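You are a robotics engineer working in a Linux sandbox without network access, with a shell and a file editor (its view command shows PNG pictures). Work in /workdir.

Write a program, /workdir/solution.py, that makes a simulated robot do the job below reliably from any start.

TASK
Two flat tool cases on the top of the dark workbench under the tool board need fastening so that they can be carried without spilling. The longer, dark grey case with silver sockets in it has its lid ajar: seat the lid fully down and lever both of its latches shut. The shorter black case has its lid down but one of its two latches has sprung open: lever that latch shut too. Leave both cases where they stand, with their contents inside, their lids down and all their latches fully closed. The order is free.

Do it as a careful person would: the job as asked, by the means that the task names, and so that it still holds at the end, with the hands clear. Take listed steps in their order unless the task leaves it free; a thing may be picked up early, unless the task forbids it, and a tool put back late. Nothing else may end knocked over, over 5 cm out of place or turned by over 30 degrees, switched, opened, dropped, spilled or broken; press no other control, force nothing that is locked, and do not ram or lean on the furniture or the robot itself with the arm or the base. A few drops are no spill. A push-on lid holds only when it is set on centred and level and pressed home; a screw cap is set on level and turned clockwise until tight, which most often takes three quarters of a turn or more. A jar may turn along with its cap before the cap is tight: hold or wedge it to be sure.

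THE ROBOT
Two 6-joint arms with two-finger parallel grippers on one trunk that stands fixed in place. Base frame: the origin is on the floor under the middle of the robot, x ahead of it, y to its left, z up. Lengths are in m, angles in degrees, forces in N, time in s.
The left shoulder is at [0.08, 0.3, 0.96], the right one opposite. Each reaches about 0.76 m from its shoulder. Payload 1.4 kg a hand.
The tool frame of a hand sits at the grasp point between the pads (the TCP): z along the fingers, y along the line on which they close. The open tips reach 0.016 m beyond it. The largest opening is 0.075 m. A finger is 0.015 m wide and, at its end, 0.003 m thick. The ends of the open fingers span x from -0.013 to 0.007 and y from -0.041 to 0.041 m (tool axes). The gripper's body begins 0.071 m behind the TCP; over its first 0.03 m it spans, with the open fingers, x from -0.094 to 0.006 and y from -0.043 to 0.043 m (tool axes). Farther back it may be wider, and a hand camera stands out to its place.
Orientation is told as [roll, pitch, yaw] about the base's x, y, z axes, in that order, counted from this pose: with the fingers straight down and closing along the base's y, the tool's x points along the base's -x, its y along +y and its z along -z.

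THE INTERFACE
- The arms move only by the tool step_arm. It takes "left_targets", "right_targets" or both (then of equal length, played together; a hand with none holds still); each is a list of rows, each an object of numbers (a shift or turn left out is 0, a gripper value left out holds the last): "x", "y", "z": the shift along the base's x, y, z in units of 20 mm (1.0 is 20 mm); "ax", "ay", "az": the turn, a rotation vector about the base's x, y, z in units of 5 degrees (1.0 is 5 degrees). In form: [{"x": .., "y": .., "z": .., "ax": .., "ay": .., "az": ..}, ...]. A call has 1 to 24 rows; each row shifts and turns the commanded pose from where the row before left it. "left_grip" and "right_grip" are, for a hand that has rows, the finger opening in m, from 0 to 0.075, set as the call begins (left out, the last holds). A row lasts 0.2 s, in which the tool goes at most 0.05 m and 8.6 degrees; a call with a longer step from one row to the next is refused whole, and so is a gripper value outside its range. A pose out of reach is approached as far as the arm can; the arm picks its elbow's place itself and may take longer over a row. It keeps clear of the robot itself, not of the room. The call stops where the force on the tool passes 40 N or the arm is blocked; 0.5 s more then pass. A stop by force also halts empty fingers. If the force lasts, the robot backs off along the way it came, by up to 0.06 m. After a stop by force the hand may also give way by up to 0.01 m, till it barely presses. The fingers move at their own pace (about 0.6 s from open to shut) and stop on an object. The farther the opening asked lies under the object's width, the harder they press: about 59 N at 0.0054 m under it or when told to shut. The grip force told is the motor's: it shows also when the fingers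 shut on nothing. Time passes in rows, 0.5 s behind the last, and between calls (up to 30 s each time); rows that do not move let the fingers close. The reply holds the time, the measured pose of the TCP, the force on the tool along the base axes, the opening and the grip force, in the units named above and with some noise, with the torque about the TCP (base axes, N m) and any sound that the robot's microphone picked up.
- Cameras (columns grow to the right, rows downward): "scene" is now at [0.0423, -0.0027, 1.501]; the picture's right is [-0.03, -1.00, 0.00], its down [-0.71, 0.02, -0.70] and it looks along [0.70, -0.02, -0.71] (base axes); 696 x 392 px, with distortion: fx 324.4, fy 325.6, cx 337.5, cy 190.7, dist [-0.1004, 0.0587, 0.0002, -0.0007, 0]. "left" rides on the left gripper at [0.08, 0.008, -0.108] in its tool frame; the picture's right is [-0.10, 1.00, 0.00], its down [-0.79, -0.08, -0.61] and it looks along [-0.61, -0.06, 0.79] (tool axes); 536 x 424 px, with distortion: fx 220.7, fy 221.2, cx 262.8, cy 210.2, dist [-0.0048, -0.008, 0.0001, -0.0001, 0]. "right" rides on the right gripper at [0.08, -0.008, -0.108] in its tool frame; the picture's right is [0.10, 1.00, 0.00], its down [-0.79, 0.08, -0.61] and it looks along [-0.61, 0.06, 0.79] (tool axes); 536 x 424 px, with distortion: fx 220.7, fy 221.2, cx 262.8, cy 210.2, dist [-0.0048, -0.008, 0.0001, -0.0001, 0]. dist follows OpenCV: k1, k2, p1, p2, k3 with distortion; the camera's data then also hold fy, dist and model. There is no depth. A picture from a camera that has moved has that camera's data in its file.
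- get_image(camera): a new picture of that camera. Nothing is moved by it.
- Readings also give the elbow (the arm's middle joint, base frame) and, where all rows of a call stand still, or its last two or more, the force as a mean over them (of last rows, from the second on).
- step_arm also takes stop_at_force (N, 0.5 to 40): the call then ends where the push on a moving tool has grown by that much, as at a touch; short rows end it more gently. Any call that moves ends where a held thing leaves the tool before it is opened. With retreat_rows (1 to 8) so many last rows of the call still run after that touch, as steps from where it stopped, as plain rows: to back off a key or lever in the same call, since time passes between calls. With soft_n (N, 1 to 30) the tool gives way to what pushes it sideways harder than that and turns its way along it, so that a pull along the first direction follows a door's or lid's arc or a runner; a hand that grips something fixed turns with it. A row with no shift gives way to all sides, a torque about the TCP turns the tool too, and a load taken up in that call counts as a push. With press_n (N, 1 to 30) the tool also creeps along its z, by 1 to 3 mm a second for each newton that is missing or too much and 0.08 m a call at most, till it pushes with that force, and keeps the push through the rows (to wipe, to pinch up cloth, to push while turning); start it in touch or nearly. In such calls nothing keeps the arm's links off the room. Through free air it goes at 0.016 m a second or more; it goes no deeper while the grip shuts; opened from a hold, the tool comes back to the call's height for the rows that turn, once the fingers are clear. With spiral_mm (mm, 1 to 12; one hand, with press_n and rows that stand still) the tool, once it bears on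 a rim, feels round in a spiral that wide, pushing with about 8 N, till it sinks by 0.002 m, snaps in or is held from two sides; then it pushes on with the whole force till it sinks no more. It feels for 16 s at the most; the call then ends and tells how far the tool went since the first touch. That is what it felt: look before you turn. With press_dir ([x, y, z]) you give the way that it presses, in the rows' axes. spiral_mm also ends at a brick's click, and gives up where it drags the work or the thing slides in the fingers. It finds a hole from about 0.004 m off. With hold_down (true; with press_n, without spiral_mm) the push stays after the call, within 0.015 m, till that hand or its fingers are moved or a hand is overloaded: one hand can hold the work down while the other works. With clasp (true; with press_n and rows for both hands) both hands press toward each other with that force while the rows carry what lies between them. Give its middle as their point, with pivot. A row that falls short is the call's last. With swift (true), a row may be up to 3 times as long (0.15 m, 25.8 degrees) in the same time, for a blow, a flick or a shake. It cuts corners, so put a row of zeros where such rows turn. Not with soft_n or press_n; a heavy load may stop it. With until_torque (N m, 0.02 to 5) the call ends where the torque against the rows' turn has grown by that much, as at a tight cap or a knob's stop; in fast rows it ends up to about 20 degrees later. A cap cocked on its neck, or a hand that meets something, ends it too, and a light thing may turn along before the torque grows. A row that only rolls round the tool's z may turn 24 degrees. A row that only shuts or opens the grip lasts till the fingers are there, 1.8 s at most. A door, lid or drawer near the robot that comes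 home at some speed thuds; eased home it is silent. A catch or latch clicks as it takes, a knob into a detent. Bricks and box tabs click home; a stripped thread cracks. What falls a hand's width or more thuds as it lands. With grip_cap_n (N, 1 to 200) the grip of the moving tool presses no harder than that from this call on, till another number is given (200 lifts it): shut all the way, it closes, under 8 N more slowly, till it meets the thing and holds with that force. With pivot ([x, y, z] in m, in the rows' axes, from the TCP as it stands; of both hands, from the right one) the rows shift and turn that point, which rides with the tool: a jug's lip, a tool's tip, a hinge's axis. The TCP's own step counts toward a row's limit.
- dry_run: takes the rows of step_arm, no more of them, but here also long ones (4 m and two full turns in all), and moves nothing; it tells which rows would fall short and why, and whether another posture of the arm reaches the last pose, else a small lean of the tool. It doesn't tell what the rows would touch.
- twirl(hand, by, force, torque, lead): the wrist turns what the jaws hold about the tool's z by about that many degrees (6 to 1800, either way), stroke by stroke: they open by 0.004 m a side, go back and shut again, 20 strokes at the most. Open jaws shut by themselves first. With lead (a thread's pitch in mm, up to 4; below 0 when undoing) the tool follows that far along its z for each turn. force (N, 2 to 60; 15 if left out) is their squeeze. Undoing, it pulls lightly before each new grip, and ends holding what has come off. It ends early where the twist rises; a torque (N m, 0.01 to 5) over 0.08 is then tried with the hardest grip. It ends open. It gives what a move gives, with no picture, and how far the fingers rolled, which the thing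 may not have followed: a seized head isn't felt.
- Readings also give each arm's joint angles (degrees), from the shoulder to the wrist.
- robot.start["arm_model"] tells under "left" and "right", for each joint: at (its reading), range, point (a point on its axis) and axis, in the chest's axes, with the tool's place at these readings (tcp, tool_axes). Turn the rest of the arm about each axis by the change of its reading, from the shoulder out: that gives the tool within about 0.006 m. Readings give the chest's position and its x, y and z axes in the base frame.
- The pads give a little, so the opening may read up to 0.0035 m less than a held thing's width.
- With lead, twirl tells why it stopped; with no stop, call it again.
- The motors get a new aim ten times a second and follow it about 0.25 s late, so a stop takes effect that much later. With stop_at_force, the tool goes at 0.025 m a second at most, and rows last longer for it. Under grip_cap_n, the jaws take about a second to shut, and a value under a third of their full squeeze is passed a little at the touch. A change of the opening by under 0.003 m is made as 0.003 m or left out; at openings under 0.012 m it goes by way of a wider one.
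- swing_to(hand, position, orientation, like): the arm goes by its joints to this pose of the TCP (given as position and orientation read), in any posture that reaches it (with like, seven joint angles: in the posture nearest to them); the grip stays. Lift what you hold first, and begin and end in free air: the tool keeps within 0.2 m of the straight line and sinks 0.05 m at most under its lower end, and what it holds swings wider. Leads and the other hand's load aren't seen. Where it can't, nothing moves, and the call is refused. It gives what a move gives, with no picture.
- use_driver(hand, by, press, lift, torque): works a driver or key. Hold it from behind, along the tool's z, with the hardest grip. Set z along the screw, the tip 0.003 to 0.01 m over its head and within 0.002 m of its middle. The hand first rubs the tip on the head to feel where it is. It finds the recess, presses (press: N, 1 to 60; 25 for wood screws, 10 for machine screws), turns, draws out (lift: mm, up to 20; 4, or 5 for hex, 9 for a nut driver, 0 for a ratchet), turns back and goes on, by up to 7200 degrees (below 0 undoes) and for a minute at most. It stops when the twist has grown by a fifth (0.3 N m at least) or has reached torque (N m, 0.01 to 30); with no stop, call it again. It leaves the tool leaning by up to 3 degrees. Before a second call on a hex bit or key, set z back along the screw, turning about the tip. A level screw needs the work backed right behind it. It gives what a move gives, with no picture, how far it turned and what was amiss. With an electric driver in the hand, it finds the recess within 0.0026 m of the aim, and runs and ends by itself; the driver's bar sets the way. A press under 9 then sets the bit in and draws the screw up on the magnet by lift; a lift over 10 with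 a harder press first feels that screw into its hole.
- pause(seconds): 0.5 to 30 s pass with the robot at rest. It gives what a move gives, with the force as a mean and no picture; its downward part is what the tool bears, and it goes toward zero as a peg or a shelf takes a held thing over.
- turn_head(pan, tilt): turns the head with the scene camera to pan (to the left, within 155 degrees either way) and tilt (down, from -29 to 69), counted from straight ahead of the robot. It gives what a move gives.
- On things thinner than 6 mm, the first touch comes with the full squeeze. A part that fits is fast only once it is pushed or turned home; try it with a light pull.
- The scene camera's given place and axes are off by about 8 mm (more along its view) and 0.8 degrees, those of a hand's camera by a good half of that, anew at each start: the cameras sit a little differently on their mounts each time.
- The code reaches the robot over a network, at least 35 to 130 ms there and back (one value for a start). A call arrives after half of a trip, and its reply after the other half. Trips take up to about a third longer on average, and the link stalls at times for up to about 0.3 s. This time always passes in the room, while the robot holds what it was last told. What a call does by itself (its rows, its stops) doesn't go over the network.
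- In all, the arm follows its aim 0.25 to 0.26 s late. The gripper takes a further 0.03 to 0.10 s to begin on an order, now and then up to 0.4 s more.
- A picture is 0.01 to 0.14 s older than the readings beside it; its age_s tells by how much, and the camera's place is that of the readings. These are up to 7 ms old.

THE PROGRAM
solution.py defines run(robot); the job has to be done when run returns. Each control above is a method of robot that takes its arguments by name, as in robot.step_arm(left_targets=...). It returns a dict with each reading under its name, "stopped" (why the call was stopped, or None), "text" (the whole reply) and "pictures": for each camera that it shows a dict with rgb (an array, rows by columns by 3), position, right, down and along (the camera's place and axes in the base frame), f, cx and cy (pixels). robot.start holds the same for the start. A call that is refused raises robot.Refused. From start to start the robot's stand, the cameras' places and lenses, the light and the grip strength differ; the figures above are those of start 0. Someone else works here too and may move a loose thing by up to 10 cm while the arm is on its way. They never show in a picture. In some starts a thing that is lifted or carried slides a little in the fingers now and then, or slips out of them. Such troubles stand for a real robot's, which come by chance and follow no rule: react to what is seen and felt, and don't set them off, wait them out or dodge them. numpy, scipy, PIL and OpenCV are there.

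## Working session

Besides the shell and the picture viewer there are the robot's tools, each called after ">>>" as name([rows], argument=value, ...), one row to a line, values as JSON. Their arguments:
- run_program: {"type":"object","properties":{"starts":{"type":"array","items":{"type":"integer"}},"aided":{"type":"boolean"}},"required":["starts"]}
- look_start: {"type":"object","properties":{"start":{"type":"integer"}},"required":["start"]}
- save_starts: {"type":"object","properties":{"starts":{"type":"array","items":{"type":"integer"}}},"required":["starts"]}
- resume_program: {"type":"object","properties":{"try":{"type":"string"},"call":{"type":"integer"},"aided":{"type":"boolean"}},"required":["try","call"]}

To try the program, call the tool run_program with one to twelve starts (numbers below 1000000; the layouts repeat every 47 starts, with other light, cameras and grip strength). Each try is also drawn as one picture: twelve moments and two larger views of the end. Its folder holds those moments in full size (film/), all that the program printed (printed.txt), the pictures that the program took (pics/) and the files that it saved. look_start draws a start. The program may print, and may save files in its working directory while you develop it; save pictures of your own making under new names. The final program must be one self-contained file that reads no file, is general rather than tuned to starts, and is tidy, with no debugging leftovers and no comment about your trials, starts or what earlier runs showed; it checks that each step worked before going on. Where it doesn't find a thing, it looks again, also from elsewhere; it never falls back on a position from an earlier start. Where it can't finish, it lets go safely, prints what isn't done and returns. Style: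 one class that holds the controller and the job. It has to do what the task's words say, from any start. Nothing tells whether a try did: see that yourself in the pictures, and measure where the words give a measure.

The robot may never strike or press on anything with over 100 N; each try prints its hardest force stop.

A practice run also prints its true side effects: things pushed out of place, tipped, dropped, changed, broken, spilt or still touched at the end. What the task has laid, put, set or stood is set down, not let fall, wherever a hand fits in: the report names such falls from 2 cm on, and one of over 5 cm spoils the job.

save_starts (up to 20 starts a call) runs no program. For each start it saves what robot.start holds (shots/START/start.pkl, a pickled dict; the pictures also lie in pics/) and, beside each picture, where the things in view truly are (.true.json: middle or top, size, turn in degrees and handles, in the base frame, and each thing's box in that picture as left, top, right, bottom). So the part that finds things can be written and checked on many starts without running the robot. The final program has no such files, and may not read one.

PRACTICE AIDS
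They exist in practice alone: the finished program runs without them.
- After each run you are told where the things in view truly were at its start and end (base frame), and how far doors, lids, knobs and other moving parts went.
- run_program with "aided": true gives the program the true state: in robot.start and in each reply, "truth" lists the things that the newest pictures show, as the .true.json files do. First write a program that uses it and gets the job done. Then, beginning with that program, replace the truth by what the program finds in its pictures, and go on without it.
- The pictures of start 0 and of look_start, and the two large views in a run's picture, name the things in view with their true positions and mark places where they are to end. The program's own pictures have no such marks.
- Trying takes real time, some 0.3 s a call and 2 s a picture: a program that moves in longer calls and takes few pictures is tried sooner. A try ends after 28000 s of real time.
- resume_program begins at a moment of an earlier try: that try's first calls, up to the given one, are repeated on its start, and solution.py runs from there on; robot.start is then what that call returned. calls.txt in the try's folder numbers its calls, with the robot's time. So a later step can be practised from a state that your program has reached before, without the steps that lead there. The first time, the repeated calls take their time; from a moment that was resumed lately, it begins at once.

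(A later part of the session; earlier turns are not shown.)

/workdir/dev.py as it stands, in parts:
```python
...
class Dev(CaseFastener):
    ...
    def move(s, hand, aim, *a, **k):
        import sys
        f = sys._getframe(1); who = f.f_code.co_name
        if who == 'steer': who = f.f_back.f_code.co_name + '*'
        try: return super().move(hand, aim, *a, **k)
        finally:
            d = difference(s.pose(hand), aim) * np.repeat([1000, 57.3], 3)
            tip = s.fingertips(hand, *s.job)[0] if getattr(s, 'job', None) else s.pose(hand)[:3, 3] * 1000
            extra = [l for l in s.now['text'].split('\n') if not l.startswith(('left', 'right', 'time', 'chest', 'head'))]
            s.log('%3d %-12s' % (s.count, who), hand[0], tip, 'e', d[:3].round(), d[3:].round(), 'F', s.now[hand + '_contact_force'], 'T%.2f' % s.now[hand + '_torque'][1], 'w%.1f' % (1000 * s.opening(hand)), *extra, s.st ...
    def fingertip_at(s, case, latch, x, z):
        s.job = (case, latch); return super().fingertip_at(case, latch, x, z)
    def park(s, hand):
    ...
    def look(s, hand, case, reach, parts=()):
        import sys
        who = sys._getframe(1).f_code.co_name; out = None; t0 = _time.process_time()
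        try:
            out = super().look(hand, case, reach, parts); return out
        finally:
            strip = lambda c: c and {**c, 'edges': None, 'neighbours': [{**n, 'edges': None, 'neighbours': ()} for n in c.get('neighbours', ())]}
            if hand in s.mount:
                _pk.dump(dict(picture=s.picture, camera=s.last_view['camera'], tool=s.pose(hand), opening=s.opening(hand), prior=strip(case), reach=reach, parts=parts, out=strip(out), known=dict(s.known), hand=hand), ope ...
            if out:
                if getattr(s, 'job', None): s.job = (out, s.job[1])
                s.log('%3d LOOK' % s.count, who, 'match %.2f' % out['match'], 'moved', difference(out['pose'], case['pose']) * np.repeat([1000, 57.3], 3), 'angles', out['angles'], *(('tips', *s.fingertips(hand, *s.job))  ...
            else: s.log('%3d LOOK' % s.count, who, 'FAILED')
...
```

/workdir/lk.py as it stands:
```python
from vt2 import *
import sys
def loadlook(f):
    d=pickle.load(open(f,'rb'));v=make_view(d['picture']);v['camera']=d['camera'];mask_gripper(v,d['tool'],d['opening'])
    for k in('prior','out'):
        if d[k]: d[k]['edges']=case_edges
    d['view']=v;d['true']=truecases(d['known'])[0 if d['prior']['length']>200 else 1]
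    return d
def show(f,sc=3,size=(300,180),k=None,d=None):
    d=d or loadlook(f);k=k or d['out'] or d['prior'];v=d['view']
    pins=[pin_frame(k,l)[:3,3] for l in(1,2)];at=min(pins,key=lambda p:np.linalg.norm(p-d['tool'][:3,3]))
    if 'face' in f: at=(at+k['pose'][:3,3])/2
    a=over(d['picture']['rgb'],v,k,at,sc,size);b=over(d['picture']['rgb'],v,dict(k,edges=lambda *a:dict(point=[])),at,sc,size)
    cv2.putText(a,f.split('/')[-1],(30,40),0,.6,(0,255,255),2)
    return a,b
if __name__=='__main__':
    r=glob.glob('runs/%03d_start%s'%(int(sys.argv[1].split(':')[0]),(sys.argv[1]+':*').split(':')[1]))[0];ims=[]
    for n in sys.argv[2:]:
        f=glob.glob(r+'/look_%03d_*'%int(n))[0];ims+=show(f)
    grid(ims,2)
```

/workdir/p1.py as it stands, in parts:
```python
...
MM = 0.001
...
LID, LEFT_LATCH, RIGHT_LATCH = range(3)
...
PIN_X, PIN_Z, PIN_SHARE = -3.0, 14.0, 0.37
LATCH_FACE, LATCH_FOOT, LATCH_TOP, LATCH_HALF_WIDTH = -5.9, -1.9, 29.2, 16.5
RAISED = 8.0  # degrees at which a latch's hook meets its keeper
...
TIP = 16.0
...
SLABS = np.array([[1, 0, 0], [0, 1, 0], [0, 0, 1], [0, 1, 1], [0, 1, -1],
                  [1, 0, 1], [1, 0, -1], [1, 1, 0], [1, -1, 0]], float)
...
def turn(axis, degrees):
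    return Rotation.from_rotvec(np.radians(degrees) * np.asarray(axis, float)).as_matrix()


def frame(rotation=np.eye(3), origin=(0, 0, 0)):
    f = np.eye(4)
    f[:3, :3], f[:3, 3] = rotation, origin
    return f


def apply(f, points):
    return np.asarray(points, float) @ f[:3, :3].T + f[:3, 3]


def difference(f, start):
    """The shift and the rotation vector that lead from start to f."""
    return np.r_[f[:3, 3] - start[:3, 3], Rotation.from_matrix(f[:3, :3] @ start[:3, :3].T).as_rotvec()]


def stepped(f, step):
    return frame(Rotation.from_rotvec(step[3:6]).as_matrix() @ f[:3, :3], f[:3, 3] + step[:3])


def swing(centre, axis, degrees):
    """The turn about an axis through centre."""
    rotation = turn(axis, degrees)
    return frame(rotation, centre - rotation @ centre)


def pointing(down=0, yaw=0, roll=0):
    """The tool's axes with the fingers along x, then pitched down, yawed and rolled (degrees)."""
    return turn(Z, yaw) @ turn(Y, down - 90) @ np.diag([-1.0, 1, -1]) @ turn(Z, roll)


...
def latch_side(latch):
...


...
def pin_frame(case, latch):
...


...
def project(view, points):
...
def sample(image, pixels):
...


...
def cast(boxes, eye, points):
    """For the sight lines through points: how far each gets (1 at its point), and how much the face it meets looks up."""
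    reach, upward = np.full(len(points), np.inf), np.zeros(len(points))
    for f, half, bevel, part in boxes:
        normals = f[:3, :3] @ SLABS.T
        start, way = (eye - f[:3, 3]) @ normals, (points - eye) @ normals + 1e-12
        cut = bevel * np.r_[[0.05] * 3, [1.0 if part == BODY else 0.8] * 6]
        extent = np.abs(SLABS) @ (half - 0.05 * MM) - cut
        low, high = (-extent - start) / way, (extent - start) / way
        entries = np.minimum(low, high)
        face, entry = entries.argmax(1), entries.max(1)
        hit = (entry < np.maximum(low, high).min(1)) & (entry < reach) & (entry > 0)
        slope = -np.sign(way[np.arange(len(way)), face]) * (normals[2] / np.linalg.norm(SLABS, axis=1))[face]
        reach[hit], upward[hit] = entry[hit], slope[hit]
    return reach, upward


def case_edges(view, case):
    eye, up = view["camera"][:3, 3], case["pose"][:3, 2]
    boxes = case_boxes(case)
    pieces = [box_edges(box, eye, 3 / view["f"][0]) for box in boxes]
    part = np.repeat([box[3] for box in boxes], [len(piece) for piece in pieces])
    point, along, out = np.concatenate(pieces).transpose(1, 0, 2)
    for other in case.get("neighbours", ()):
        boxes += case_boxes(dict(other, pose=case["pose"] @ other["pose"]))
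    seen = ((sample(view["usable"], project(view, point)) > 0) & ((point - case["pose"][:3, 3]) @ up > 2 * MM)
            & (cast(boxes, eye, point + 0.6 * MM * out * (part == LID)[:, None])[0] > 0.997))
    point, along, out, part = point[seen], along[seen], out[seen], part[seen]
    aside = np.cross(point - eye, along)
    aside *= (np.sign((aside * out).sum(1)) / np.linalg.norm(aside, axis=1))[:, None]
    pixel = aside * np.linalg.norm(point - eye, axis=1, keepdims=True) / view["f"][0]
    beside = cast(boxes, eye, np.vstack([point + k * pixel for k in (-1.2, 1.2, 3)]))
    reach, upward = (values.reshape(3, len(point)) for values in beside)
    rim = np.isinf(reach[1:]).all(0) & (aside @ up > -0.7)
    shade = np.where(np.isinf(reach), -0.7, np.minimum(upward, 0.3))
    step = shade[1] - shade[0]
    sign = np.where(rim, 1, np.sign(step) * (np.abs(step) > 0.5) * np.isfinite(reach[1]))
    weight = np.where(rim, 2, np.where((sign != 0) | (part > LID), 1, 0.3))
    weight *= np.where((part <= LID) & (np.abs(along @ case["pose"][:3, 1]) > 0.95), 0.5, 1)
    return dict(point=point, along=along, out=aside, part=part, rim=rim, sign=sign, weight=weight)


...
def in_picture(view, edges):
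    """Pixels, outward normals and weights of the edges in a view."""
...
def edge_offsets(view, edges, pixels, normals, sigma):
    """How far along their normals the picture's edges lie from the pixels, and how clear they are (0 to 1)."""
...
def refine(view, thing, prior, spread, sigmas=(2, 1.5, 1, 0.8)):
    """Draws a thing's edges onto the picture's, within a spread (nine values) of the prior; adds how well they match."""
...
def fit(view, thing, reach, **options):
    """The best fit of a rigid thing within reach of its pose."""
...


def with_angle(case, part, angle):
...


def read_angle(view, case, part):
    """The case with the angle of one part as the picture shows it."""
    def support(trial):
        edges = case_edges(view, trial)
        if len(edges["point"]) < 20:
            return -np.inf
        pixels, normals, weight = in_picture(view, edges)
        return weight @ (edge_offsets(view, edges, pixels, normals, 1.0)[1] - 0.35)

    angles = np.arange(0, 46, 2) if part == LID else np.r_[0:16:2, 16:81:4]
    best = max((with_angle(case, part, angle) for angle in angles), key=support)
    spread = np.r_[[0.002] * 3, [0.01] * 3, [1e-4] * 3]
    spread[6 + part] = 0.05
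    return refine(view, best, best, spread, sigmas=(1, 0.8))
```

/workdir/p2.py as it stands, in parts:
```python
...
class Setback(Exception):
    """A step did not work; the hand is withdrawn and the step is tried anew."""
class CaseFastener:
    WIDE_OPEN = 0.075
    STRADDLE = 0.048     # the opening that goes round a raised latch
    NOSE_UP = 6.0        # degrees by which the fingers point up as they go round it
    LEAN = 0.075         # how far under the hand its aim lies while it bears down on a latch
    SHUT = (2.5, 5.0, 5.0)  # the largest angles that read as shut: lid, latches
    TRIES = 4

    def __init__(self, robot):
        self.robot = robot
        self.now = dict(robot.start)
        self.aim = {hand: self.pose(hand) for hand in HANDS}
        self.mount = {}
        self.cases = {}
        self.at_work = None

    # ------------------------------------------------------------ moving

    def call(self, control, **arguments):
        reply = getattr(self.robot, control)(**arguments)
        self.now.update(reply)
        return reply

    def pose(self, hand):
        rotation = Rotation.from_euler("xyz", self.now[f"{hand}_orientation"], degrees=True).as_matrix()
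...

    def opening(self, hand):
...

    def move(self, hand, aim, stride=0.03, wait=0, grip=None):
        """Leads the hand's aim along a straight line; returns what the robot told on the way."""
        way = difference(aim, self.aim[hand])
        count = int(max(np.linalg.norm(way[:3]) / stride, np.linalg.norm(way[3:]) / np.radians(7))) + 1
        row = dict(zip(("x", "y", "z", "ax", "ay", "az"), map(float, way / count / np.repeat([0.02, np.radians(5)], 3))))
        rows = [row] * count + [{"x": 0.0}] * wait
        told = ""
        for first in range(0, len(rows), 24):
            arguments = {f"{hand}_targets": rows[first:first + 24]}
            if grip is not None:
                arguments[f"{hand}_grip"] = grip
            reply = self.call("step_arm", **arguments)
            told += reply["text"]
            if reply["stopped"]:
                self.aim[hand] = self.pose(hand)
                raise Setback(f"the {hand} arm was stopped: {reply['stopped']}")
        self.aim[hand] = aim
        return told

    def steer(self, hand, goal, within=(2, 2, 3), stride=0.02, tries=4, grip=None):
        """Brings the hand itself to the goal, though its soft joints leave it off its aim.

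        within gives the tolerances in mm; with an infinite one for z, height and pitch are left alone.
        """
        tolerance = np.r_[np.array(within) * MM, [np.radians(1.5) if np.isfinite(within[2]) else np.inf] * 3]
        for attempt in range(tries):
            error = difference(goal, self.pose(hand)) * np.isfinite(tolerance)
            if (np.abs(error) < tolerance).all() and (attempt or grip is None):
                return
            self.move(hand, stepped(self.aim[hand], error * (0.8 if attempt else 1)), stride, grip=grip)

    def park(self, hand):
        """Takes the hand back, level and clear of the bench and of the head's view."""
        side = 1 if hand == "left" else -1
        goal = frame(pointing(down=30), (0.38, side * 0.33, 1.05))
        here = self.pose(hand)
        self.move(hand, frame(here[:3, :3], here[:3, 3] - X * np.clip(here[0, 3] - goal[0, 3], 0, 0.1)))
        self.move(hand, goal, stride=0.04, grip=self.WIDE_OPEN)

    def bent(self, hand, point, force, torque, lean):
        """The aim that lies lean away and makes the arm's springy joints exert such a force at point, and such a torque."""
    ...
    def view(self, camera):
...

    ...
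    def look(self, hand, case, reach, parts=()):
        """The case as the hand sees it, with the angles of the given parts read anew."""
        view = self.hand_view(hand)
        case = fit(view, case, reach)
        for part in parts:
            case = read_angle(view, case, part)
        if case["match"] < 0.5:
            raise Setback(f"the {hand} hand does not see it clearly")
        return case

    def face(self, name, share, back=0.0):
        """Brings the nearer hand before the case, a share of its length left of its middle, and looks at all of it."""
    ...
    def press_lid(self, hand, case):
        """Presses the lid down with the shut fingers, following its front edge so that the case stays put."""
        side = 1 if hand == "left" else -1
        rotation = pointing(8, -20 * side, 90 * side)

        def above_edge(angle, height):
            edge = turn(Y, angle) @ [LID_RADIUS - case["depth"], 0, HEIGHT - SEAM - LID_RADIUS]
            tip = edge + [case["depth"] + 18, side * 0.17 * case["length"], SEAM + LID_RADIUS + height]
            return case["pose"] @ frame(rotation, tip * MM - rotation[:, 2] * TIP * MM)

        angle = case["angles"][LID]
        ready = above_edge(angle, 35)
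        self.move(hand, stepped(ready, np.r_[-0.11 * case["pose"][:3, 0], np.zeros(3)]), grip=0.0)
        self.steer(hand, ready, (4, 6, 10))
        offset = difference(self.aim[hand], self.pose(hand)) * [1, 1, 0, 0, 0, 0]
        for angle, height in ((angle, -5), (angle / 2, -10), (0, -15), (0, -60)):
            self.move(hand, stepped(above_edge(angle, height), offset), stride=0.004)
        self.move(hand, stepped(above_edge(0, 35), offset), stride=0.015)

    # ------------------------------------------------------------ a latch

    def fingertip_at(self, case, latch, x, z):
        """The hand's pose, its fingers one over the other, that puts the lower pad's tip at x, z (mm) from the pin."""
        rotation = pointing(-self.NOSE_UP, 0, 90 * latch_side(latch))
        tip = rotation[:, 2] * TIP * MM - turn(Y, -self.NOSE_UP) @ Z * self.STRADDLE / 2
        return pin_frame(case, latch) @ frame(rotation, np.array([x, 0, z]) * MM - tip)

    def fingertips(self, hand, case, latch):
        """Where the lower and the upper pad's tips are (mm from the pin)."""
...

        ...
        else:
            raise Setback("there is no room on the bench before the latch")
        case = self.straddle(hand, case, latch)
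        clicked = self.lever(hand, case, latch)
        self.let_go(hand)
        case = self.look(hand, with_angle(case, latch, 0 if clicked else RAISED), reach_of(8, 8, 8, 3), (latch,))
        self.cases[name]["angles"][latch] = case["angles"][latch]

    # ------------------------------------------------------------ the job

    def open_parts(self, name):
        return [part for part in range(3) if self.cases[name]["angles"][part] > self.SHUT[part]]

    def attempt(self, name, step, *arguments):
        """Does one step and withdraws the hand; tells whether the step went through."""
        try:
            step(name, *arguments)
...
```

View /workdir/v/a.png

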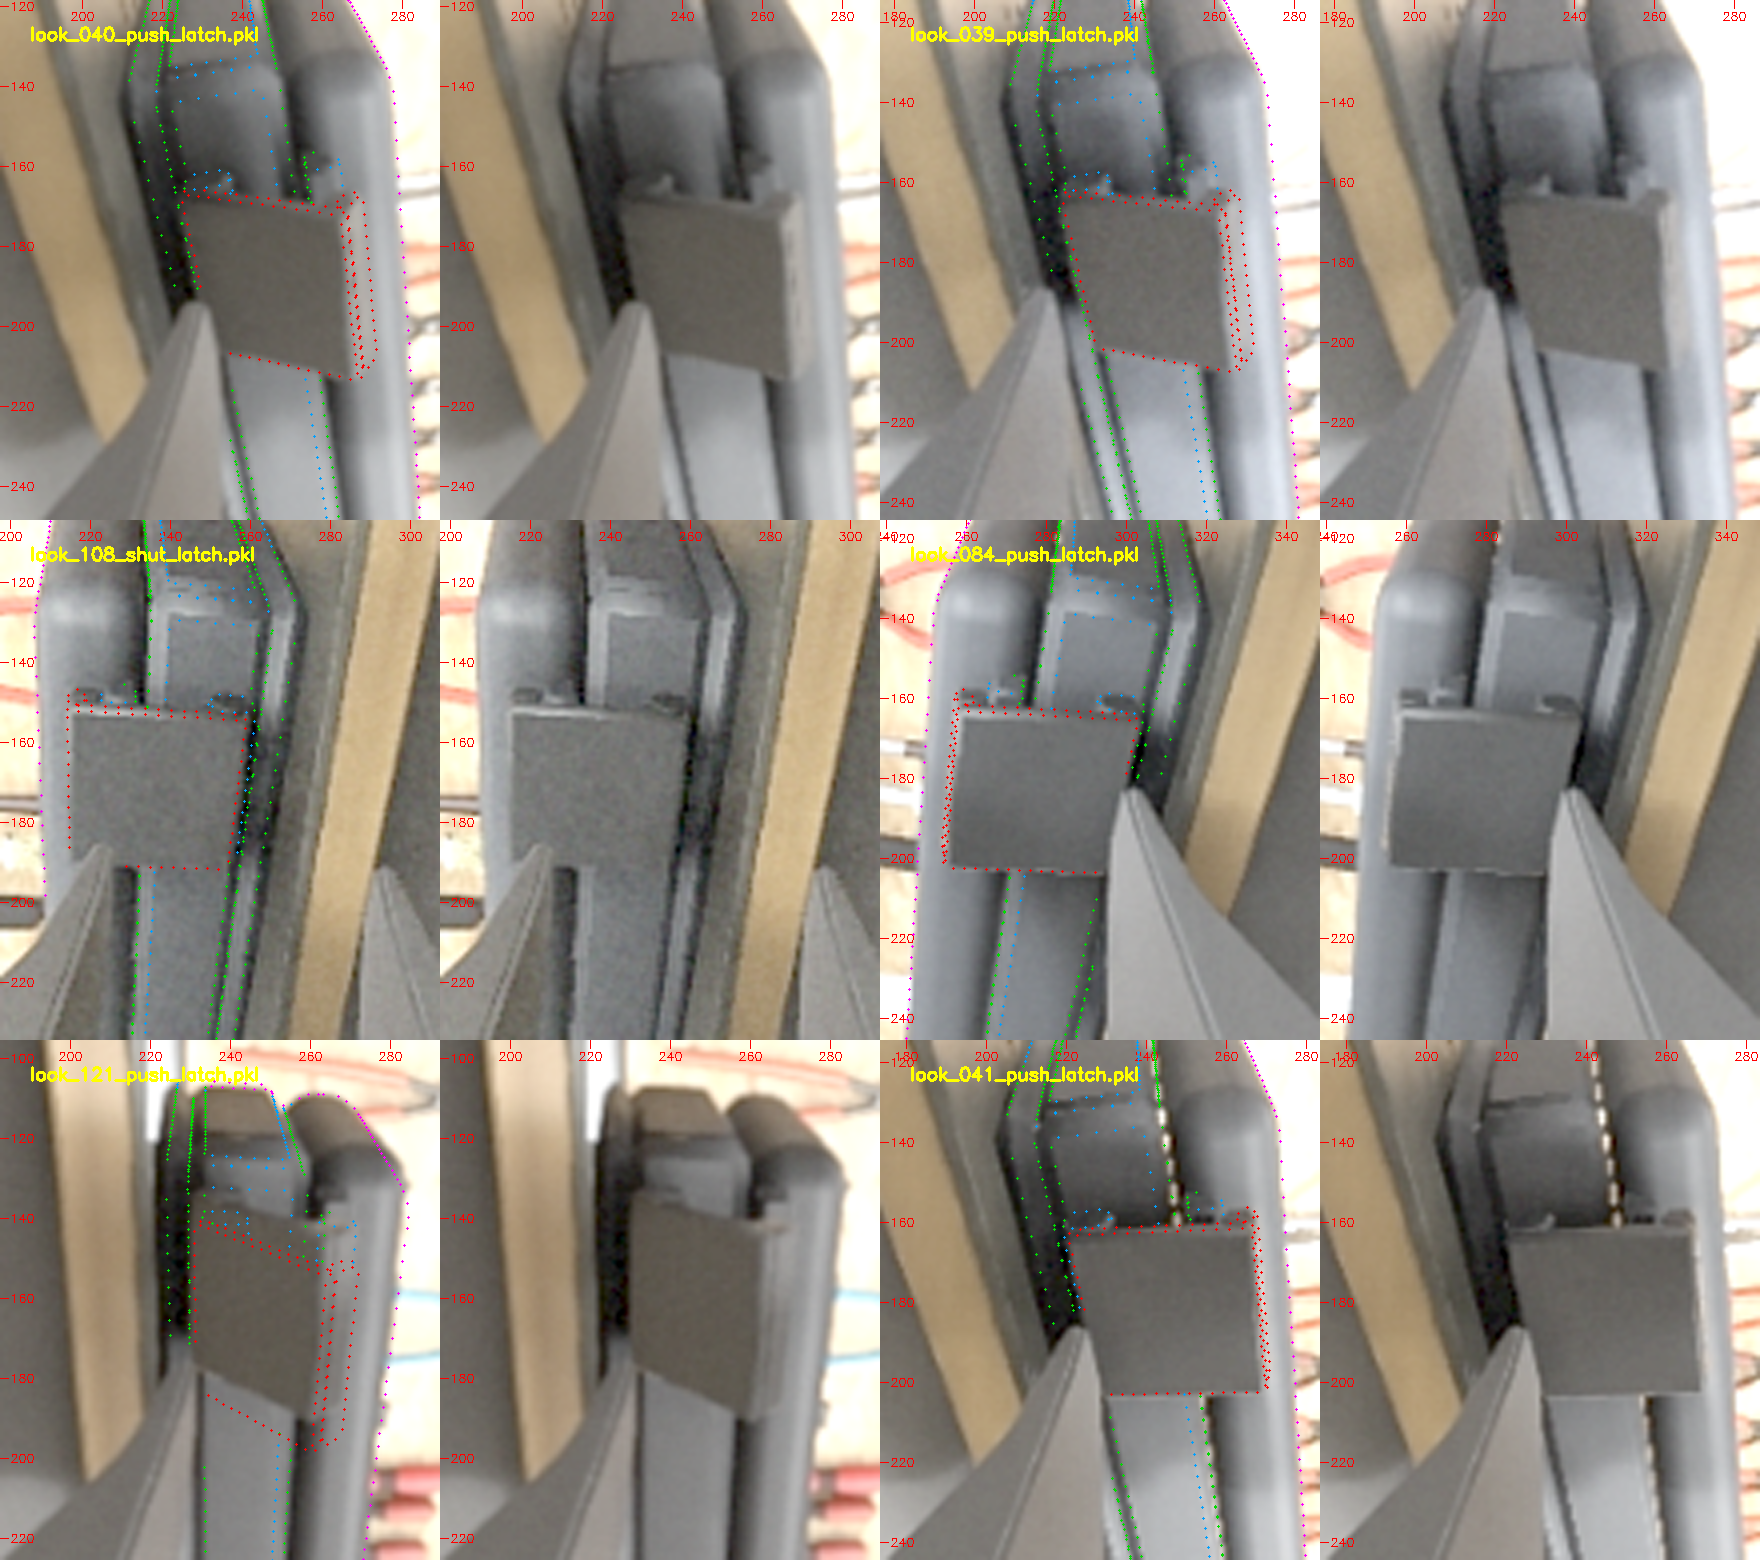

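```bash
cd /workdir; python - <<'E'
s=open('p1.py').read()
s=s.replace('''how far each gets (1 at its point), and how much the face it meets looks up."""
    reach, upward = np.full(len(points), np.inf), np.zeros(len(points))''','''how far each gets (1 at its point), and the normal of the face it meets."""
    reach, facing = np.full(len(points), np.inf), np.zeros((len(points), 3))''')
s=s.replace('''        slope = -np.sign(way[np.arange(len(way)), face]) * (normals[2] / np.linalg.norm(SLABS, axis=1))[face]
        reach[hit], upward[hit] = entry[hit], slope[hit]
    return reach, upward''','''        reach[hit] = entry[hit]
        facing[hit] = -np.sign(way[hit, face[hit]])[:, None] * (normals / np.linalg.norm(SLABS, axis=1)).T[face[hit]]
    return reach, facing''')
s=s.replace('''    beside = cast(boxes, eye, np.vstack([point + k * pixel for k in (-1.2, 1.2, 3)]))
    reach, upward = (values.reshape(3, len(point)) for values in beside)
''','''    reach, facing = cast(boxes, eye, np.vstack([point + k * pixel for k in (-1.2, 1.2, 3)]))
    reach, facing = reach.reshape(3, len(point)), facing.reshape(3, len(point), 3)
''')
s=s.replace("np.minimum(upward, 0.3))","np.minimum(facing @ up, 0.3))")
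s=s.replace('''    return dict(point=point, along=along, out=aside,''','''    weight *= ~((part > LID) & ((facing[0] * facing[1]).sum(1) > 0.99) & (np.abs(reach[:2] - 1) < 0.04).all(0))
    return dict(point=point, along=along, out=aside,''')
open('p1.py','w').write(s)
E
cat > t_l.py <<'E'
from lk import *
import time
from multiprocessing import Pool
def part_edges(part,wy):
    def edges(view,case):
        e=case_edges(view,case);m=(e['part']==part)&(e['weight']>0)
        e={k:v[m] for k,v in e.items()}
        e['weight']=np.where(np.abs(e['along']@case['pose'][:3,1])>.95,wy,3.)
        return e
    return edges
def plain(view,case,part):
    g=np.array([[LATCH_FACE,y,z] for y in np.linspace(-13,13,9) for z in np.linspace(2,25,12)])*MM
    f=pin_frame(case,part)@frame(turn(Y,-case['angles'][part]));p=apply(f,g)
    e=view['camera'][:3,3]-p.mean(0);c=-f[:3,0]@e/np.linalg.norm(e)
    if c<.25: return np.nan
    uv=project(view,p);ok=sample(view['usable'],uv)>.9;s=sample(view['shades'],uv)[:,1][ok]
    return s.std()
def one(f):
    d=loadlook(f);v=d['view'];k=d['prior']
    parts=[p for p in d['parts'] if p>0]
    if not parts or 'face' in f: return []
    out=[]
    k=dict(k,angles=np.r_[d['true']['angles'][0],k['angles'][1:]])
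    k0=fit(v,k,reach_of(8,10,10,(2,2,6)))
    for p in parts:
        rows=[]
        for a in (0,8,18,30,45,62,80):
            spread=np.r_[[.003]*3,[1e-4]*6];spread[6+p]=.12
            h=dict(with_angle(k0,p,a),edges=part_edges(p,1));r=refine(v,h,h,spread,sigmas=(2.5,2,1.5,1,.8))
            rows.append((r['angles'][p],r['match'],plain(v,r,p)))
        rows=np.array(rows);t=d['true']['angles'][p]
        out.append('%s p%d true %5.1f old %5.1f  new %5.1f  '%(f[5:].replace('start','').replace('look_','')[:-4][:14],p,t,d['out']['angles'][p] if d['out'] else -99,rows[rows[:,1].argmax(),0])+' '.join('%d:%d:%.0f'%(r[0],r[1]*100,r[2]*100) for r in rows))
    return out
def reach_of(x, y, z, degrees):
    return np.r_[np.array([x, y, z]) * MM, np.radians(degrees) * np.ones(3)]
if __name__=='__main__':
    fs=sorted(sum([glob.glob('runs/%s_*/look_*'%r) for r in sys.argv[1:]],[]))
    cv2.setNumThreads(1)
    for o in Pool(2).imap(one,fs):
        for l in o: print(l)
E
export OMP_NUM_THREADS=1 OPENBLAS_NUM_THREADS=1; time python t_l.py 028 029
```

```text
028_0/037_push p1 true   8.3 old   9.0  new   7.9  7:60:12 8:60:12 9:60:12 10:58:12 25:25:21 58:11:39 87:21:nan
028_0/059_shut p1 true   0.0 old   1.1  new  -2.1  -2:54:6 0:54:6 1:52:6 9:34:7 40:15:42 71:32:nan 89:26:nan
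028_0/078_push p2 true  42.2 old  33.3  new  40.3  11:26:38 30:39:19 40:46:6 42:45:6 44:44:6 47:33:6 86:21:nan
028_0/111_push p1 true  33.7 old -99.0  new  23.3  16:33:4 20:32:4 23:35:3 27:33:3 34:27:3 67:12:nan 85:19:nan
029_0/025_shut p1 true  80.0 old  80.5  new  82.6  -2:25:43 1:26:43 8:34:36 33:27:32 43:31:24 68:30:20 82:54:nan
029_0/026_shut p1 true  80.0 old  80.6  new  82.7  -2:26:43 6:37:42 9:36:36 32:27:32 42:30:24 68:31:20 82:53:nan
029_0/041_push p1 true  11.5 old  11.7  new  11.9  7:55:8 8:54:8 10:55:8 11:55:8 27:22:20 59:9:35 82:26:nan
029_0/065_shut p1 true   0.0 old   2.8  new   0.1  -1:52:7 0:51:7 0:53:7 7:41:8 39:14:43 72:42:nan 87:27:nan
029_0/073_shut p2 true  80.0 old  80.0  new  83.2  -5:29:29 -1:27:29 8:32:27 36:21:27 41:26:16 70:29:8 83:33:nan
029_0/074_shut p2 true  80.0 old  79.8  new  84.0  -3:27:31 1:25:31 9:33:29 18:26:28 40:27:17 70:29:8 84:35:nan
029_0/087_push p2 true  15.4 old  19.8  new   9.0  8:48:8 9:47:8 12:47:8 17:45:8 36:31:7 61:8:22 78:20:nan
029_0/107_shut p1 true  80.0 old  79.7  new  77.2  -5:29:48 -1:26:47 13:29:46 26:29:43 52:21:38 64:24:28 77:38:nan
029_0/108_shut p1 true  80.0 old  79.5  new  61.4  -2:29:47 6:28:46 12:32:45 15:35:43 44:29:32 61:35:43 76:35:nan
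029_0/121_push p1 true  47.7 old -99.0  new  47.1  6:30:35 12:41:21 14:41:21 27:36:20 47:45:2 49:34:5 77:20:nan
029_1/025_shut p1 true  80.0 old  79.7  new  11.5  -4:30:37 7:20:40 11:34:37 26:27:37 56:21:36 62:25:31 78:34:nan
029_1/026_shut p1 true  80.0 old  79.7  new  78.5  -3:29:37 6:21:41 9:32:37 32:26:37 40:27:32 63:26:31 78:36:nan
029_1/040_push p1 true  33.1 old  10.7  new  36.3  7:38:22 8:37:22 10:35:22 35:39:6 36:40:6 57:10:47 82:18:nan
029_1/054_shut p2 true  80.0 old  67.8  new  85.9  -1:30:35 5:25:34 8:35:32 27:34:29 40:28:19 61:30:18 85:43:nan
029_1/055_shut p2 true  80.0 old  68.1  new  84.7  0:29:33 4:23:33 8:32:31 30:24:27 49:18:18 69:31:14 84:47:nan
029_1/069_push p2 true  10.4 old  14.7  new   7.4  6:54:9 7:56:9 9:55:9 11:54:9 33:28:7 63:11:20 78:27:nan
029_1/084_push p2 true  10.4 old  14.6  new   7.5  7:58:8 8:57:8 9:57:8 11:56:8 37:28:7 63:11:22 82:32:nan
029_1/096_push p2 true  10.4 old  13.2  new   7.1  7:58:8 7:58:8 9:56:8 11:54:8 41:25:8 63:10:19 82:24:nan
029_1/112_push p2 true  10.4 old  13.4  new   8.3  8:56:9 9:55:9 10:55:9 12:54:9 38:28:9 63:12:18 83:34:nan
029_1/137_shut p1 true  80.0 old  80.1  new  13.6  -6:26:49 5:29:49 13:41:50 31:31:49 47:24:37 60:36:44 76:40:nan
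029_1/138_shut p1 true  80.0 old  80.3  new  12.5  -6:30:51 7:34:51 12:42:51 34:32:51 46:20:40 59:34:48 76:39:nan
029_1/153_push p1 true  42.4 old -99.0  new  12.0  2:31:33 12:50:20 13:49:20 16:49:19 41:49:3 61:29:6 82:14:nan
029_2/025_shut p1 true  80.0 old  79.7  new  89.4  -3:26:40 4:32:39 27:38:36 29:37:36 52:22:34 61:27:28 89:54:nan
029_2/026_shut p1 true  80.0 old  79.6  new  88.9  -4:27:40 6:26:38 8:35:36 30:34:35 46:28:24 63:26:25 88:55:nan
029_2/039_push p1 true  30.8 old  13.3  new  33.0  6:43:18 7:42:17 9:42:17 32:45:5 34:38:11 60:10:28 81:36:nan
029_2/064_shut p2 true  80.0 old  80.2  new  83.9  -2:31:36 2:28:33 8:30:32 31:32:28 42:32:18 67:34:12 83:48:nan
029_2/065_shut p2 true  80.0 old  80.5  new  84.3  -2:34:36 1:28:35 4:34:32 32:35:27 42:35:18 68:36:12 84:49:nan
029_2/080_push p2 true   9.2 old  11.7  new  12.7  8:58:8 9:58:8 10:58:8 12:58:8 35:28:18 64:15:34 78:27:nan
029_2/108_shut p2 true   0.0 old   4.3  new   2.0  0:51:5 2:57:5 4:55:4 21:33:6 42:14:17 61:21:29 85:31:nan
029_2/127_shut p1 true  80.0 old  80.1  new  12.1  -1:25:49 7:35:51 12:42:51 34:35:49 47:27:51 61:36:47 83:42:nan
029_2/128_shut p1 true  80.0 old  80.2  new  87.7  -3:32:51 7:31:50 11:34:50 36:29:48 44:35:38 66:33:32 87:47:nan
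029_2/144_push p1 true  38.2 old -99.0  new  12.0  6:30:24 11:48:17 13:47:17 16:45:16 42:37:4 60:8:15 80:12:nan
real	0m24.126s
user	0m46.863s
sys	0m0.339s
```

```bash
cd /workdir; python - <<'E'
s=open('p1.py').read()
a=s.index("def read_angle(")
s=s[:a]+'''def read_lid(view, case):
    """The lid's angle as the picture shows it."""
    def support(trial):
        edges = case_edges(view, trial)
        pixels, normals, weight = in_picture(view, edges)
        return weight @ (edge_offsets(view, edges, pixels, normals, 1.0)[1] - 0.35)

    best = max((with_angle(case, LID, angle) for angle in range(0, 46, 2)), key=support)
    return refine(view, best, best, np.r_[[0.002] * 3, [0.01] * 3, 0.05, 1e-4, 1e-4], sigmas=(1, 0.8))["angles"][LID]


def unevenness(view, case, latch):
    """How much the brightness varies, but for a steady slope, where the latch's plain face should be."""
    plate = pin_frame(case, latch) @ frame(turn(Y, -case["angles"][latch]))
    spots = np.array([(LATCH_FACE, y, z) for y in np.linspace(-13, 13, 9) for z in np.linspace(2, 25, 12)])
    sight = view["camera"][:3, 3] - plate[:3, 3]
    pixels = project(view, apply(plate, spots * MM))
    seen = sample(view["usable"], pixels) > 0.9
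    if -sight @ plate[:3, 0] < 0.3 * np.linalg.norm(sight) or seen.sum() < 30:
        return 0.12
    brightness = sample(view["shades"], pixels)[seen, 1]
    return np.std(brightness - spots[seen] @ np.linalg.lstsq(spots[seen], brightness, rcond=None)[0])


def read_latch(view, case, latch):
    """The latch's angle as the picture shows it, mainly by the slant of its sides."""
    def latch_edges(view, case):
        edges = case_edges(view, case)
        edges["weight"] = np.where(np.abs(edges["along"] @ case["pose"][:3, 1]) > 0.95, 1.0, 3.0) * (edges["weight"] > 0)
        return {key: values[edges["part"] == latch] for key, values in edges.items()}

    def refined(start, sigmas):
        return refine(view, start, start, np.r_[[0.002] * 3, [1e-4] * 4, 0.2, 0.2], sigmas)

    fits = [refined(dict(with_angle(case, latch, angle), edges=latch_edges), (2.5, 1.5, 1)) for angle in (4, 18, 32, 46, 62, 80)]
    best = max(fits, key=lambda found: found["match"] - 2 * unevenness(view, found, latch))
    return min(refined(best, (1, 0.8, 0.8))["angles"][latch], 80)
'''
open('p1.py','w').write(s)
E
cat > t_l.py <<'E'
from lk import *
from multiprocessing import Pool
def reach_of(x, y, z, degrees):
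    return np.r_[np.array([x, y, z]) * MM, np.radians(degrees) * np.ones(3)]
def one(f):
    d=loadlook(f);v=d['view'];k=d['prior']
    parts=[p for p in d['parts'] if p>0]
    if not parts: return []
    k=dict(k,angles=np.r_[d['true']['angles'][0],k['angles'][1:]])
    k0=fit(v,k,np.maximum(d['reach'],reach_of(8,10,10,(2,2,6))))
    return [(f[5:].replace('start','').replace('look_','')[:-4][:14],p,d['true']['angles'][p],read_latch(v,k0,p)) for p in parts]
if __name__=='__main__':
    fs=sorted(sum([glob.glob('runs/%s_*/look_*'%r) for r in sys.argv[1:]],[]))
    cv2.setNumThreads(1)
    R=sum(Pool(2).map(one,fs),[])
    for face in(0,1):
        r=sorted([x for x in R if ('face' in x[0])==face],key=lambda x:x[2])
        print(' '.join('%.0f>%.0f'%(x[2],x[3])+('(%s p%d)'%x[:2] if abs(x[2]-x[3])>(10 if face else 5) else '') for x in r));print()
E
export OMP_NUM_THREADS=1 OPENBLAS_NUM_THREADS=1; time python t_l.py 028 029
```

```text
0>-2 0>-2 0>-1 8>9 9>10 10>7 10>8 10>8 10>10 12>9 15>10(029_0/087_push p2) 31>33 33>36 34>24(028_0/111_push p1) 38>40 42>44 42>41 48>47 80>80 80>80 80>80 80>80 80>77 80>76 80>78 80>78 80>62(029_1/054_shut p2) 80>80 80>76 80>74(029_1/138_shut p1) 80>80 80>80 80>80 80>80 80>78 80>80

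0>4 0>-3 0>1 0>-3 0>8 0>6 0>-1 0>6 0>-1 0>4 0>11(029_1/129_face p2) 0>-3 0>14(029_1/160_face p2) 0>-3 0>8 0>-2 0>7 10>7 15>10 30>29 31>28 33>31 33>33 36>44 38>37 42>43 42>24(029_1/160_face p1) 48>51 80>78 80>68(028_0/009_face p2) 80>74 80>78 80>74 80>80 80>76 80>77 80>68(029_0/009_face p2) 80>74 80>76 80>74 80>80 80>79 80>78 80>68(029_1/009_face p2) 80>70(029_1/022_face p1) 80>76 80>73 80>80 80>77 80>73 80>74 80>60(029_2/022_face p1) 80>80 80>77 80>80 80>80

real	0m40.822s
user	1m15.905s
sys	0m0.392s
```

```bash
cd /workdir; python - <<'E'
s=open('p2.py').read()
s=s.replace('''    NOSE_UP = 6.0        # degrees by which the fingers point up as they go round it
    LEAN = 0.075         # how far under the hand its aim lies while it bears down on a latch
''','''    STROKES = ((-20, 16), (-14.5, 21), (-11, 23), (-8.5, 24))  # where the fingertip's strokes end (mm from the pin)
    NOSE_UP = 11.0       # degrees by which the fingers point up as they pinch the latch
    LEAN = 0.078         # how far under the hand its aim lies while it bears down on a latch
''')
s=s.replace('''        self.at_work = None

    # ------------------------------------------------------------ moving''','''        self.at_work = None
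        self.clicked = False

    # ------------------------------------------------------------ moving''')
s=s.replace('''        self.now.update(reply)
        return reply
''','''        self.now.update(reply)
        self.clicked |= "click" in reply["text"]
        return reply
''')
s=s.replace('''along a straight line; returns what the robot told on the way."""''','''along a straight line."""''')
s=s.replace('''        told = ""
''','').replace('''            told += reply["text"]
''','').replace('''        return told
''','')
a=s.index("    def steer(");b=s.index("    def park(")
s=s[:a]+'''    def steer(self, hand, goal, within=(2, 2, 3), stride=0.02, tries=4, grip=None):
        """Brings the hand itself to the goal, though its soft joints leave it off its aim.

        within gives the tolerances in mm. An axis with an infinite one is left alone, and then so are the turns.
        """
        tolerance = np.r_[np.array(within) * MM, [np.radians(1.5) if np.isfinite(within).all() else np.inf] * 3]
        for attempt in range(tries):
            error = difference(goal, self.pose(hand)) * np.isfinite(tolerance)
            if (np.abs(error) < tolerance).all() and (attempt or grip is None):
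                return
            self.move(hand, stepped(self.aim[hand], error * (0.8 if attempt else 1)), stride, grip=grip)
            if self.aim[hand][0, 3] - self.pose(hand)[0, 3] > 0.012:
                raise Setback(f"something is in the {hand} hand's way")

    def shift(self, hand, way, stride=0.008, **options):
        self.move(hand, stepped(self.aim[hand], np.r_[way, np.zeros(3)]), stride, **options)

'''+s[b:]
s=s.replace('''        case = fit(view, case, reach)
        for part in parts:
            case = read_angle(view, case, part)
''','''        case = fit(view, case, reach)
        for part in parts:
            angle = read_lid(view, case) if part == LID else read_latch(view, case, part)
            changed, case = abs(angle - case["angles"][part]) > 6, with_angle(case, part, angle)
            if changed:
                case = fit(view, case, np.minimum(reach, reach_of(8, 8, 8, 3)))
''')
a=s.index("        for angle, height in ((angle, -5)");b=s.index("    # ------------------------------------------------------------ a latch")
s=s[:a]+'''        for angle, height, back in ((angle, 0, 0), (0, -5, 3), (0, -60, 3), (0, 35, 9)):
            aim = stepped(above_edge(angle, height), offset - np.r_[back * MM * X, np.zeros(3)])
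            self.move(hand, aim, stride=0.004 if height <= 0 else 0.015)

'''+s[b:]
a=s.index("    def fingertip_at(");b=s.index("    # ------------------------------------------------------------ the job")
s=s[:a]+'''    def fingertip_at(self, case, latch, x, z, opening=STRADDLE):
        """The level hand's pose, its fingers one over the other, that puts the lower pad's tip at x, z (mm from the pin)."""
        place = np.array([x - TIP, 0, z]) * MM + Z * opening / 2
        return pin_frame(case, latch) @ frame(pointing(roll=90 * latch_side(latch)), place)

    def fingertip(self, hand, case, latch):
        """Where the lower pad's tip is (mm from the pin)."""
        tool = np.linalg.inv(pin_frame(case, latch)) @ self.pose(hand)
        tips = apply(tool, [[0, side * self.opening(hand) / 2, TIP * MM] for side in (1, -1)]) / MM
        return tips[np.argmin(tips[:, 2])]

    def look_at_latch(self, hand, case, latch, distance, reach):
        self.steer(hand, self.fingertip_at(case, latch, -distance, -4), (4, 4, 6), tries=2, grip=self.STRADDLE)
        return self.look(hand, case, reach, (latch,))

    def raise_latch(self, hand, case, latch):
        """Swings the latch up in strokes of the lower finger, which the closing jaws lift; a push would slide the case."""
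        angle = np.radians(case["angles"][latch])
        strokes = [(x, z) for x, z in self.STROKES if x * np.cos(angle) + z * np.sin(angle) > LATCH_FACE]
        for number, (x, z) in enumerate(strokes):
            if number == 0:
                self.steer(hand, self.fingertip_at(case, latch, x - 18, z - 24, self.WIDE_OPEN), (3, 3, 3), grip=self.WIDE_OPEN)
            self.steer(hand, self.fingertip_at(case, latch, x, z - 24, self.WIDE_OPEN), (1, 3, 6), 0.008, grip=self.WIDE_OPEN)
            for _ in range(2):
                short = (z - self.fingertip(hand, case, latch)[2]) * MM
                if short > 2 * MM:
                    self.move(hand, self.aim[hand], wait=1, grip=max(self.opening(hand) - 2 * short, 0.014))
        return self.look_at_latch(hand, with_angle(case, latch, RAISED), latch, 22, reach_of(8, 8, 6, (2, 2, 5)))

    def nudge(self, hand, case, latch):
        """Pushes the case a little way back by its raised latch."""
        self.steer(hand, self.fingertip_at(case, latch, -16, -14), (3, np.inf, np.inf), 0.008)
        self.steer(hand, self.fingertip_at(case, latch, -16, 8), (3, 3, 6), 0.008)
        self.steer(hand, self.fingertip_at(case, latch, -2, 8), (1, 3, np.inf), 0.004)
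        return self.look_at_latch(hand, case, latch, 22, reach_of(10, 8, 6, (2, 2, 5)))

    def land(self, hand, case, latch):
        """Lowers the lower finger onto the bench before the latch; tells whether there was bench to take it."""
        self.steer(hand, self.fingertip_at(case, latch, -8, -1), (1, 2, 6), 0.006)
        self.shift(hand, Z * (self.fingertip_at(case, latch, -8, -29)[2, 3] - self.aim[hand][2, 3]), 0.006)
        return self.fingertip(hand, case, latch)[2] > -14.5

    def straddle(self, hand, case, latch):
        """Slides the lower finger along the bench under the raised latch, the upper one over it."""
        for _ in range(3):
            self.steer(hand, self.fingertip_at(case, latch, 2.5, -10), (1, np.inf, np.inf), 0.003)
            case = self.look(hand, case, reach_of(5, 5, 5, 2))
            x, y, z = self.fingertip(hand, case, latch)
            if not (-15 < z < -3 and abs(y) < 8):
                break
            if 0.5 < x < 6:
                return case
        raise Setback("the fingers did not get round the latch")

    def pinch(self, hand, case, latch):
        """Tilts the fingers up, so that the lower one bears farther in than the upper, and shuts them on the latch."""
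        pin = pin_frame(case, latch)
        tip = apply(pin, self.fingertip(hand, case, latch) * MM)
        here = self.pose(hand)
        tilt = self.NOSE_UP - np.degrees(np.arcsin(here[:3, 2] @ pin[:3, 2]))
        self.move(hand, swing(tip, pin[:3, 1], -tilt) @ here, stride=0.006)
        self.move(hand, self.aim[hand], wait=6, grip=0.0)
        if not 0.027 < self.opening(hand) < 0.038:
            raise Setback("the fingers did not take the latch")

    def lever(self, hand, case, latch):
        """Turns the pinched latch about its pin, bearing down so that the case does not tip."""
        pin, axis = pin_frame(case, latch)[:3, 3], case["pose"][:3, 1]
        pin_in_hand = apply(np.linalg.inv(self.pose(hand)), pin)
        self.move(hand, self.bent(hand, pin, -3.0 * Z, 1.5 * axis, self.LEAN), stride=0.008, wait=1)
        for _ in range(12):
            drift = apply(self.pose(hand), pin_in_hand) - pin
            if self.clicked or drift[2] > 0.008:
                break
            aim = stepped(swing(pin, axis, 2) @ self.aim[hand], np.r_[-0.8 * drift[:2], np.zeros(4)])
            self.move(hand, aim, stride=0.005, wait=1)

    def let_go(self, hand):
        """Takes the load off the hand, opens it a little and draws it straight back."""
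        self.move(hand, self.pose(hand), stride=0.01)
        if self.opening(hand) < 0.04:
            self.move(hand, self.aim[hand], wait=2, grip=0.043)
        self.shift(hand, -0.025 * self.pose(hand)[:3, 2] * [1, 1, 0])

    def shut_latch(self, name, latch):
        hand, case = self.face(name, latch_side(latch) * PIN_SHARE)
        self.move(hand, self.fingertip_at(case, latch, -110, -4), stride=0.04, grip=self.STRADDLE)
        case = self.look_at_latch(hand, case, latch, 55, reach_of(10, 12, 12, 3))
        for _ in range(4):
            if case["angles"][latch] > RAISED + 7:
                case = self.raise_latch(hand, case, latch)
            elif self.land(hand, case, latch):
                break
            else:
                case = self.nudge(hand, case, latch)
        else:
            raise Setback("the latch could not be made ready")
        case = self.straddle(hand, case, latch)
        self.clicked = False
        self.pinch(hand, case, latch)
        self.lever(hand, case, latch)
        self.let_go(hand)
        case = self.look_at_latch(hand, with_angle(case, latch, 0 if self.clicked else RAISED), latch, 28, reach_of(8, 8, 8, 3))
        self.cases[name]["angles"][latch] = case["angles"][latch]

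'''+s[b:]
s=s.replace("SHUT = (2.5, 5.0, 5.0)","SHUT = (2.5, 20, 20)")
open('p2.py','w').write(s)
s=open('dev.py').read()
s=s.replace("s.fingertips(hand, *s.job)[0]","s.fingertip(hand, *s.job)").replace("('tips', *s.fingertips(hand, *s.job))","('tip', s.fingertip(hand, *s.job))")
s=s.replace("def fingertip_at(s, case, latch, x, z):","def fingertip_at(s, case, latch, *a):").replace("super().fingertip_at(case, latch, x, z)","super().fingertip_at(case, latch, *a)")
s=s.replace("if who == 'steer': who = f.f_back.f_code.co_name + '*'","if who in ('steer', 'shift'): who = f.f_back.f_code.co_name + '*'")
s=s.replace("'chest', 'head'))]","'chest', 'head', 'stops so'))]")
s=s.replace("'e', d[:3].round()","'p%.0f' % np.degrees(np.arcsin(s.pose(hand)[2, 2])), 'e', d[:3].round()")
open('dev.py','w').write(s)
E
cat p1.py p2.py dev.py > solution.py; python -c "import solution"
```

```text
(no output)
```

>>> run_program(starts=[1], aided=true)

```text
start 1: the program ran to its end; ended at 155 s after 100 calls; force stops 0; side effects: none; picture: runs/030_start1/film.png
truly, at the start (base frame, m): bit case left latch middle [0.614, -0.08, 1.087], turned to 80.0 degrees (shut 0.0, open 80.0); socket set case lid middle [0.696, 0.1, 1.136], turned to 29.7 degrees (shut 0.0, open 105.0); socket set case left latch middle [0.62, 0.196, 1.087], turned to 80.0 degrees (shut 0.0, open 80.0); socket set case right latch middle [0.62, 0.004, 1.087], turned to 80.0 degrees (shut 0.0, open 80.0); bit case right latch middle [0.626, -0.22, 1.105], turned to 0.0 degrees (shut 0.0, open 80.0); quarter-inch socket middle [0.664, 0.205, 1.092], turned -90.0 degrees; quarter-inch socket middle [0.664, 0.175, 1.092], turned -90.0 degrees; quarter-inch socket middle [0.664,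 0.145, 1.092], turned -90.0 degrees; bit case middle [0.672, -0.15, 1.091], turned -90.0 degrees; quarter-inch socket middle [0.664, 0.115, 1.092], turned -90.0 degrees; bit case lid middle [0.673, -0.15, 1.116], turned to -0.0 degrees (shut 0.0, open 105.0); quarter-inch socket middle [0.664, 0.085, 1.092], turned -90.0 degrees; socket set case middle [0.682, 0.1, 1.089], turned -90.0 degrees; quarter-inch socket middle [0.664, 0.055, 1.092], turned -90.0 degrees; glove tub middle [0.75, 0.257, 0.665], turned -90.0 degrees
truly, at the end (base frame, m): bit case left latch middle [0.635, -0.07, 1.101], turned to 29.0 degrees (shut 0.0, open 80.0); socket set case lid middle [0.686, 0.1, 1.115], turned to -0.0 degrees (shut 0.0, open 105.0); socket set case left latch middle [0.621, 0.197, 1.087], turned to 80.0 degrees (shut 0.0, open 80.0); socket set case right latch middle [0.62, 0.004, 1.087], turned to 80.0 degrees (shut 0.0, open 80.0); bit case right latch middle [0.621, -0.21, 1.105], turned to 0.0 degrees (shut 0.0, open 80.0); bit case middle [0.676, -0.148, 1.091], turned -99.0 degrees; bit case lid middle [0.678, -0.148, 1.116], turned to -0.0 degrees (shut 0.0, open 105.0); socket set case middle [0.683, 0.1, 1.089], turned -90.0 degrees; patch kit case right latch middle [0.768, 0.465, 1.1], turned to 0.0 degrees (shut 0.0, open 80.0); patch kit case left latch middle [0.758, 0.539, 1.1], turned to 0.0 degrees (shut 0.0, open 80.0); bench mat middle [0.81, -0.393, 1.076], turned -89.0 degrees
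truly, parts that move: bit case left latch turns from 0 (shut) to 80 (open) degrees: 80 at the start, 16.4 to 80 on the way, 29 at the end; socket set case lid turns from 0 (shut) to 105 (open) degrees: 29.7 at the start, -0 to 29.7 on the way, -0 at the end; socket set case left latch turns from 0 (shut) to 80 (open) degrees: 80 at the start, 80 to 80 on the way, 80 at the end; socket set case right latch turns from 0 (shut) to 80 (open) degrees: 80 at the start, 80 to 80 on the way, 80 at the end; bit case right latch turns from 0 (shut) to 80 (open) degrees: 0 at the start, 0 to 0 on the way, 0 at the end; bit case lid turns from 0 (shut) to 105 (open) degrees: -0 at the start, -0 to -0 on the way, -0 at the end; patch kit case right latch turns from 0 (shut) to 80 (open) degrees: 0 at the start, 0 to 0 on the way, 0 at the end; patch kit case left latch turns from 0 (shut) to 80 (open) degrees: 0 at the start, 0 to 0 on the way, 0 at the end
socket case: the left arm was stopped: stopped in row 14 (left hand): the arm was blocked (hand on something outside); the commanded pose is now the measured one
socket case: the right hand does not see it clearly
socket case: the left hand does not see it clearly
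socket case: the right hand does not see it clearly
socket case: the left hand does not see it clearly
bit case: the right hand does not see it clearly
```

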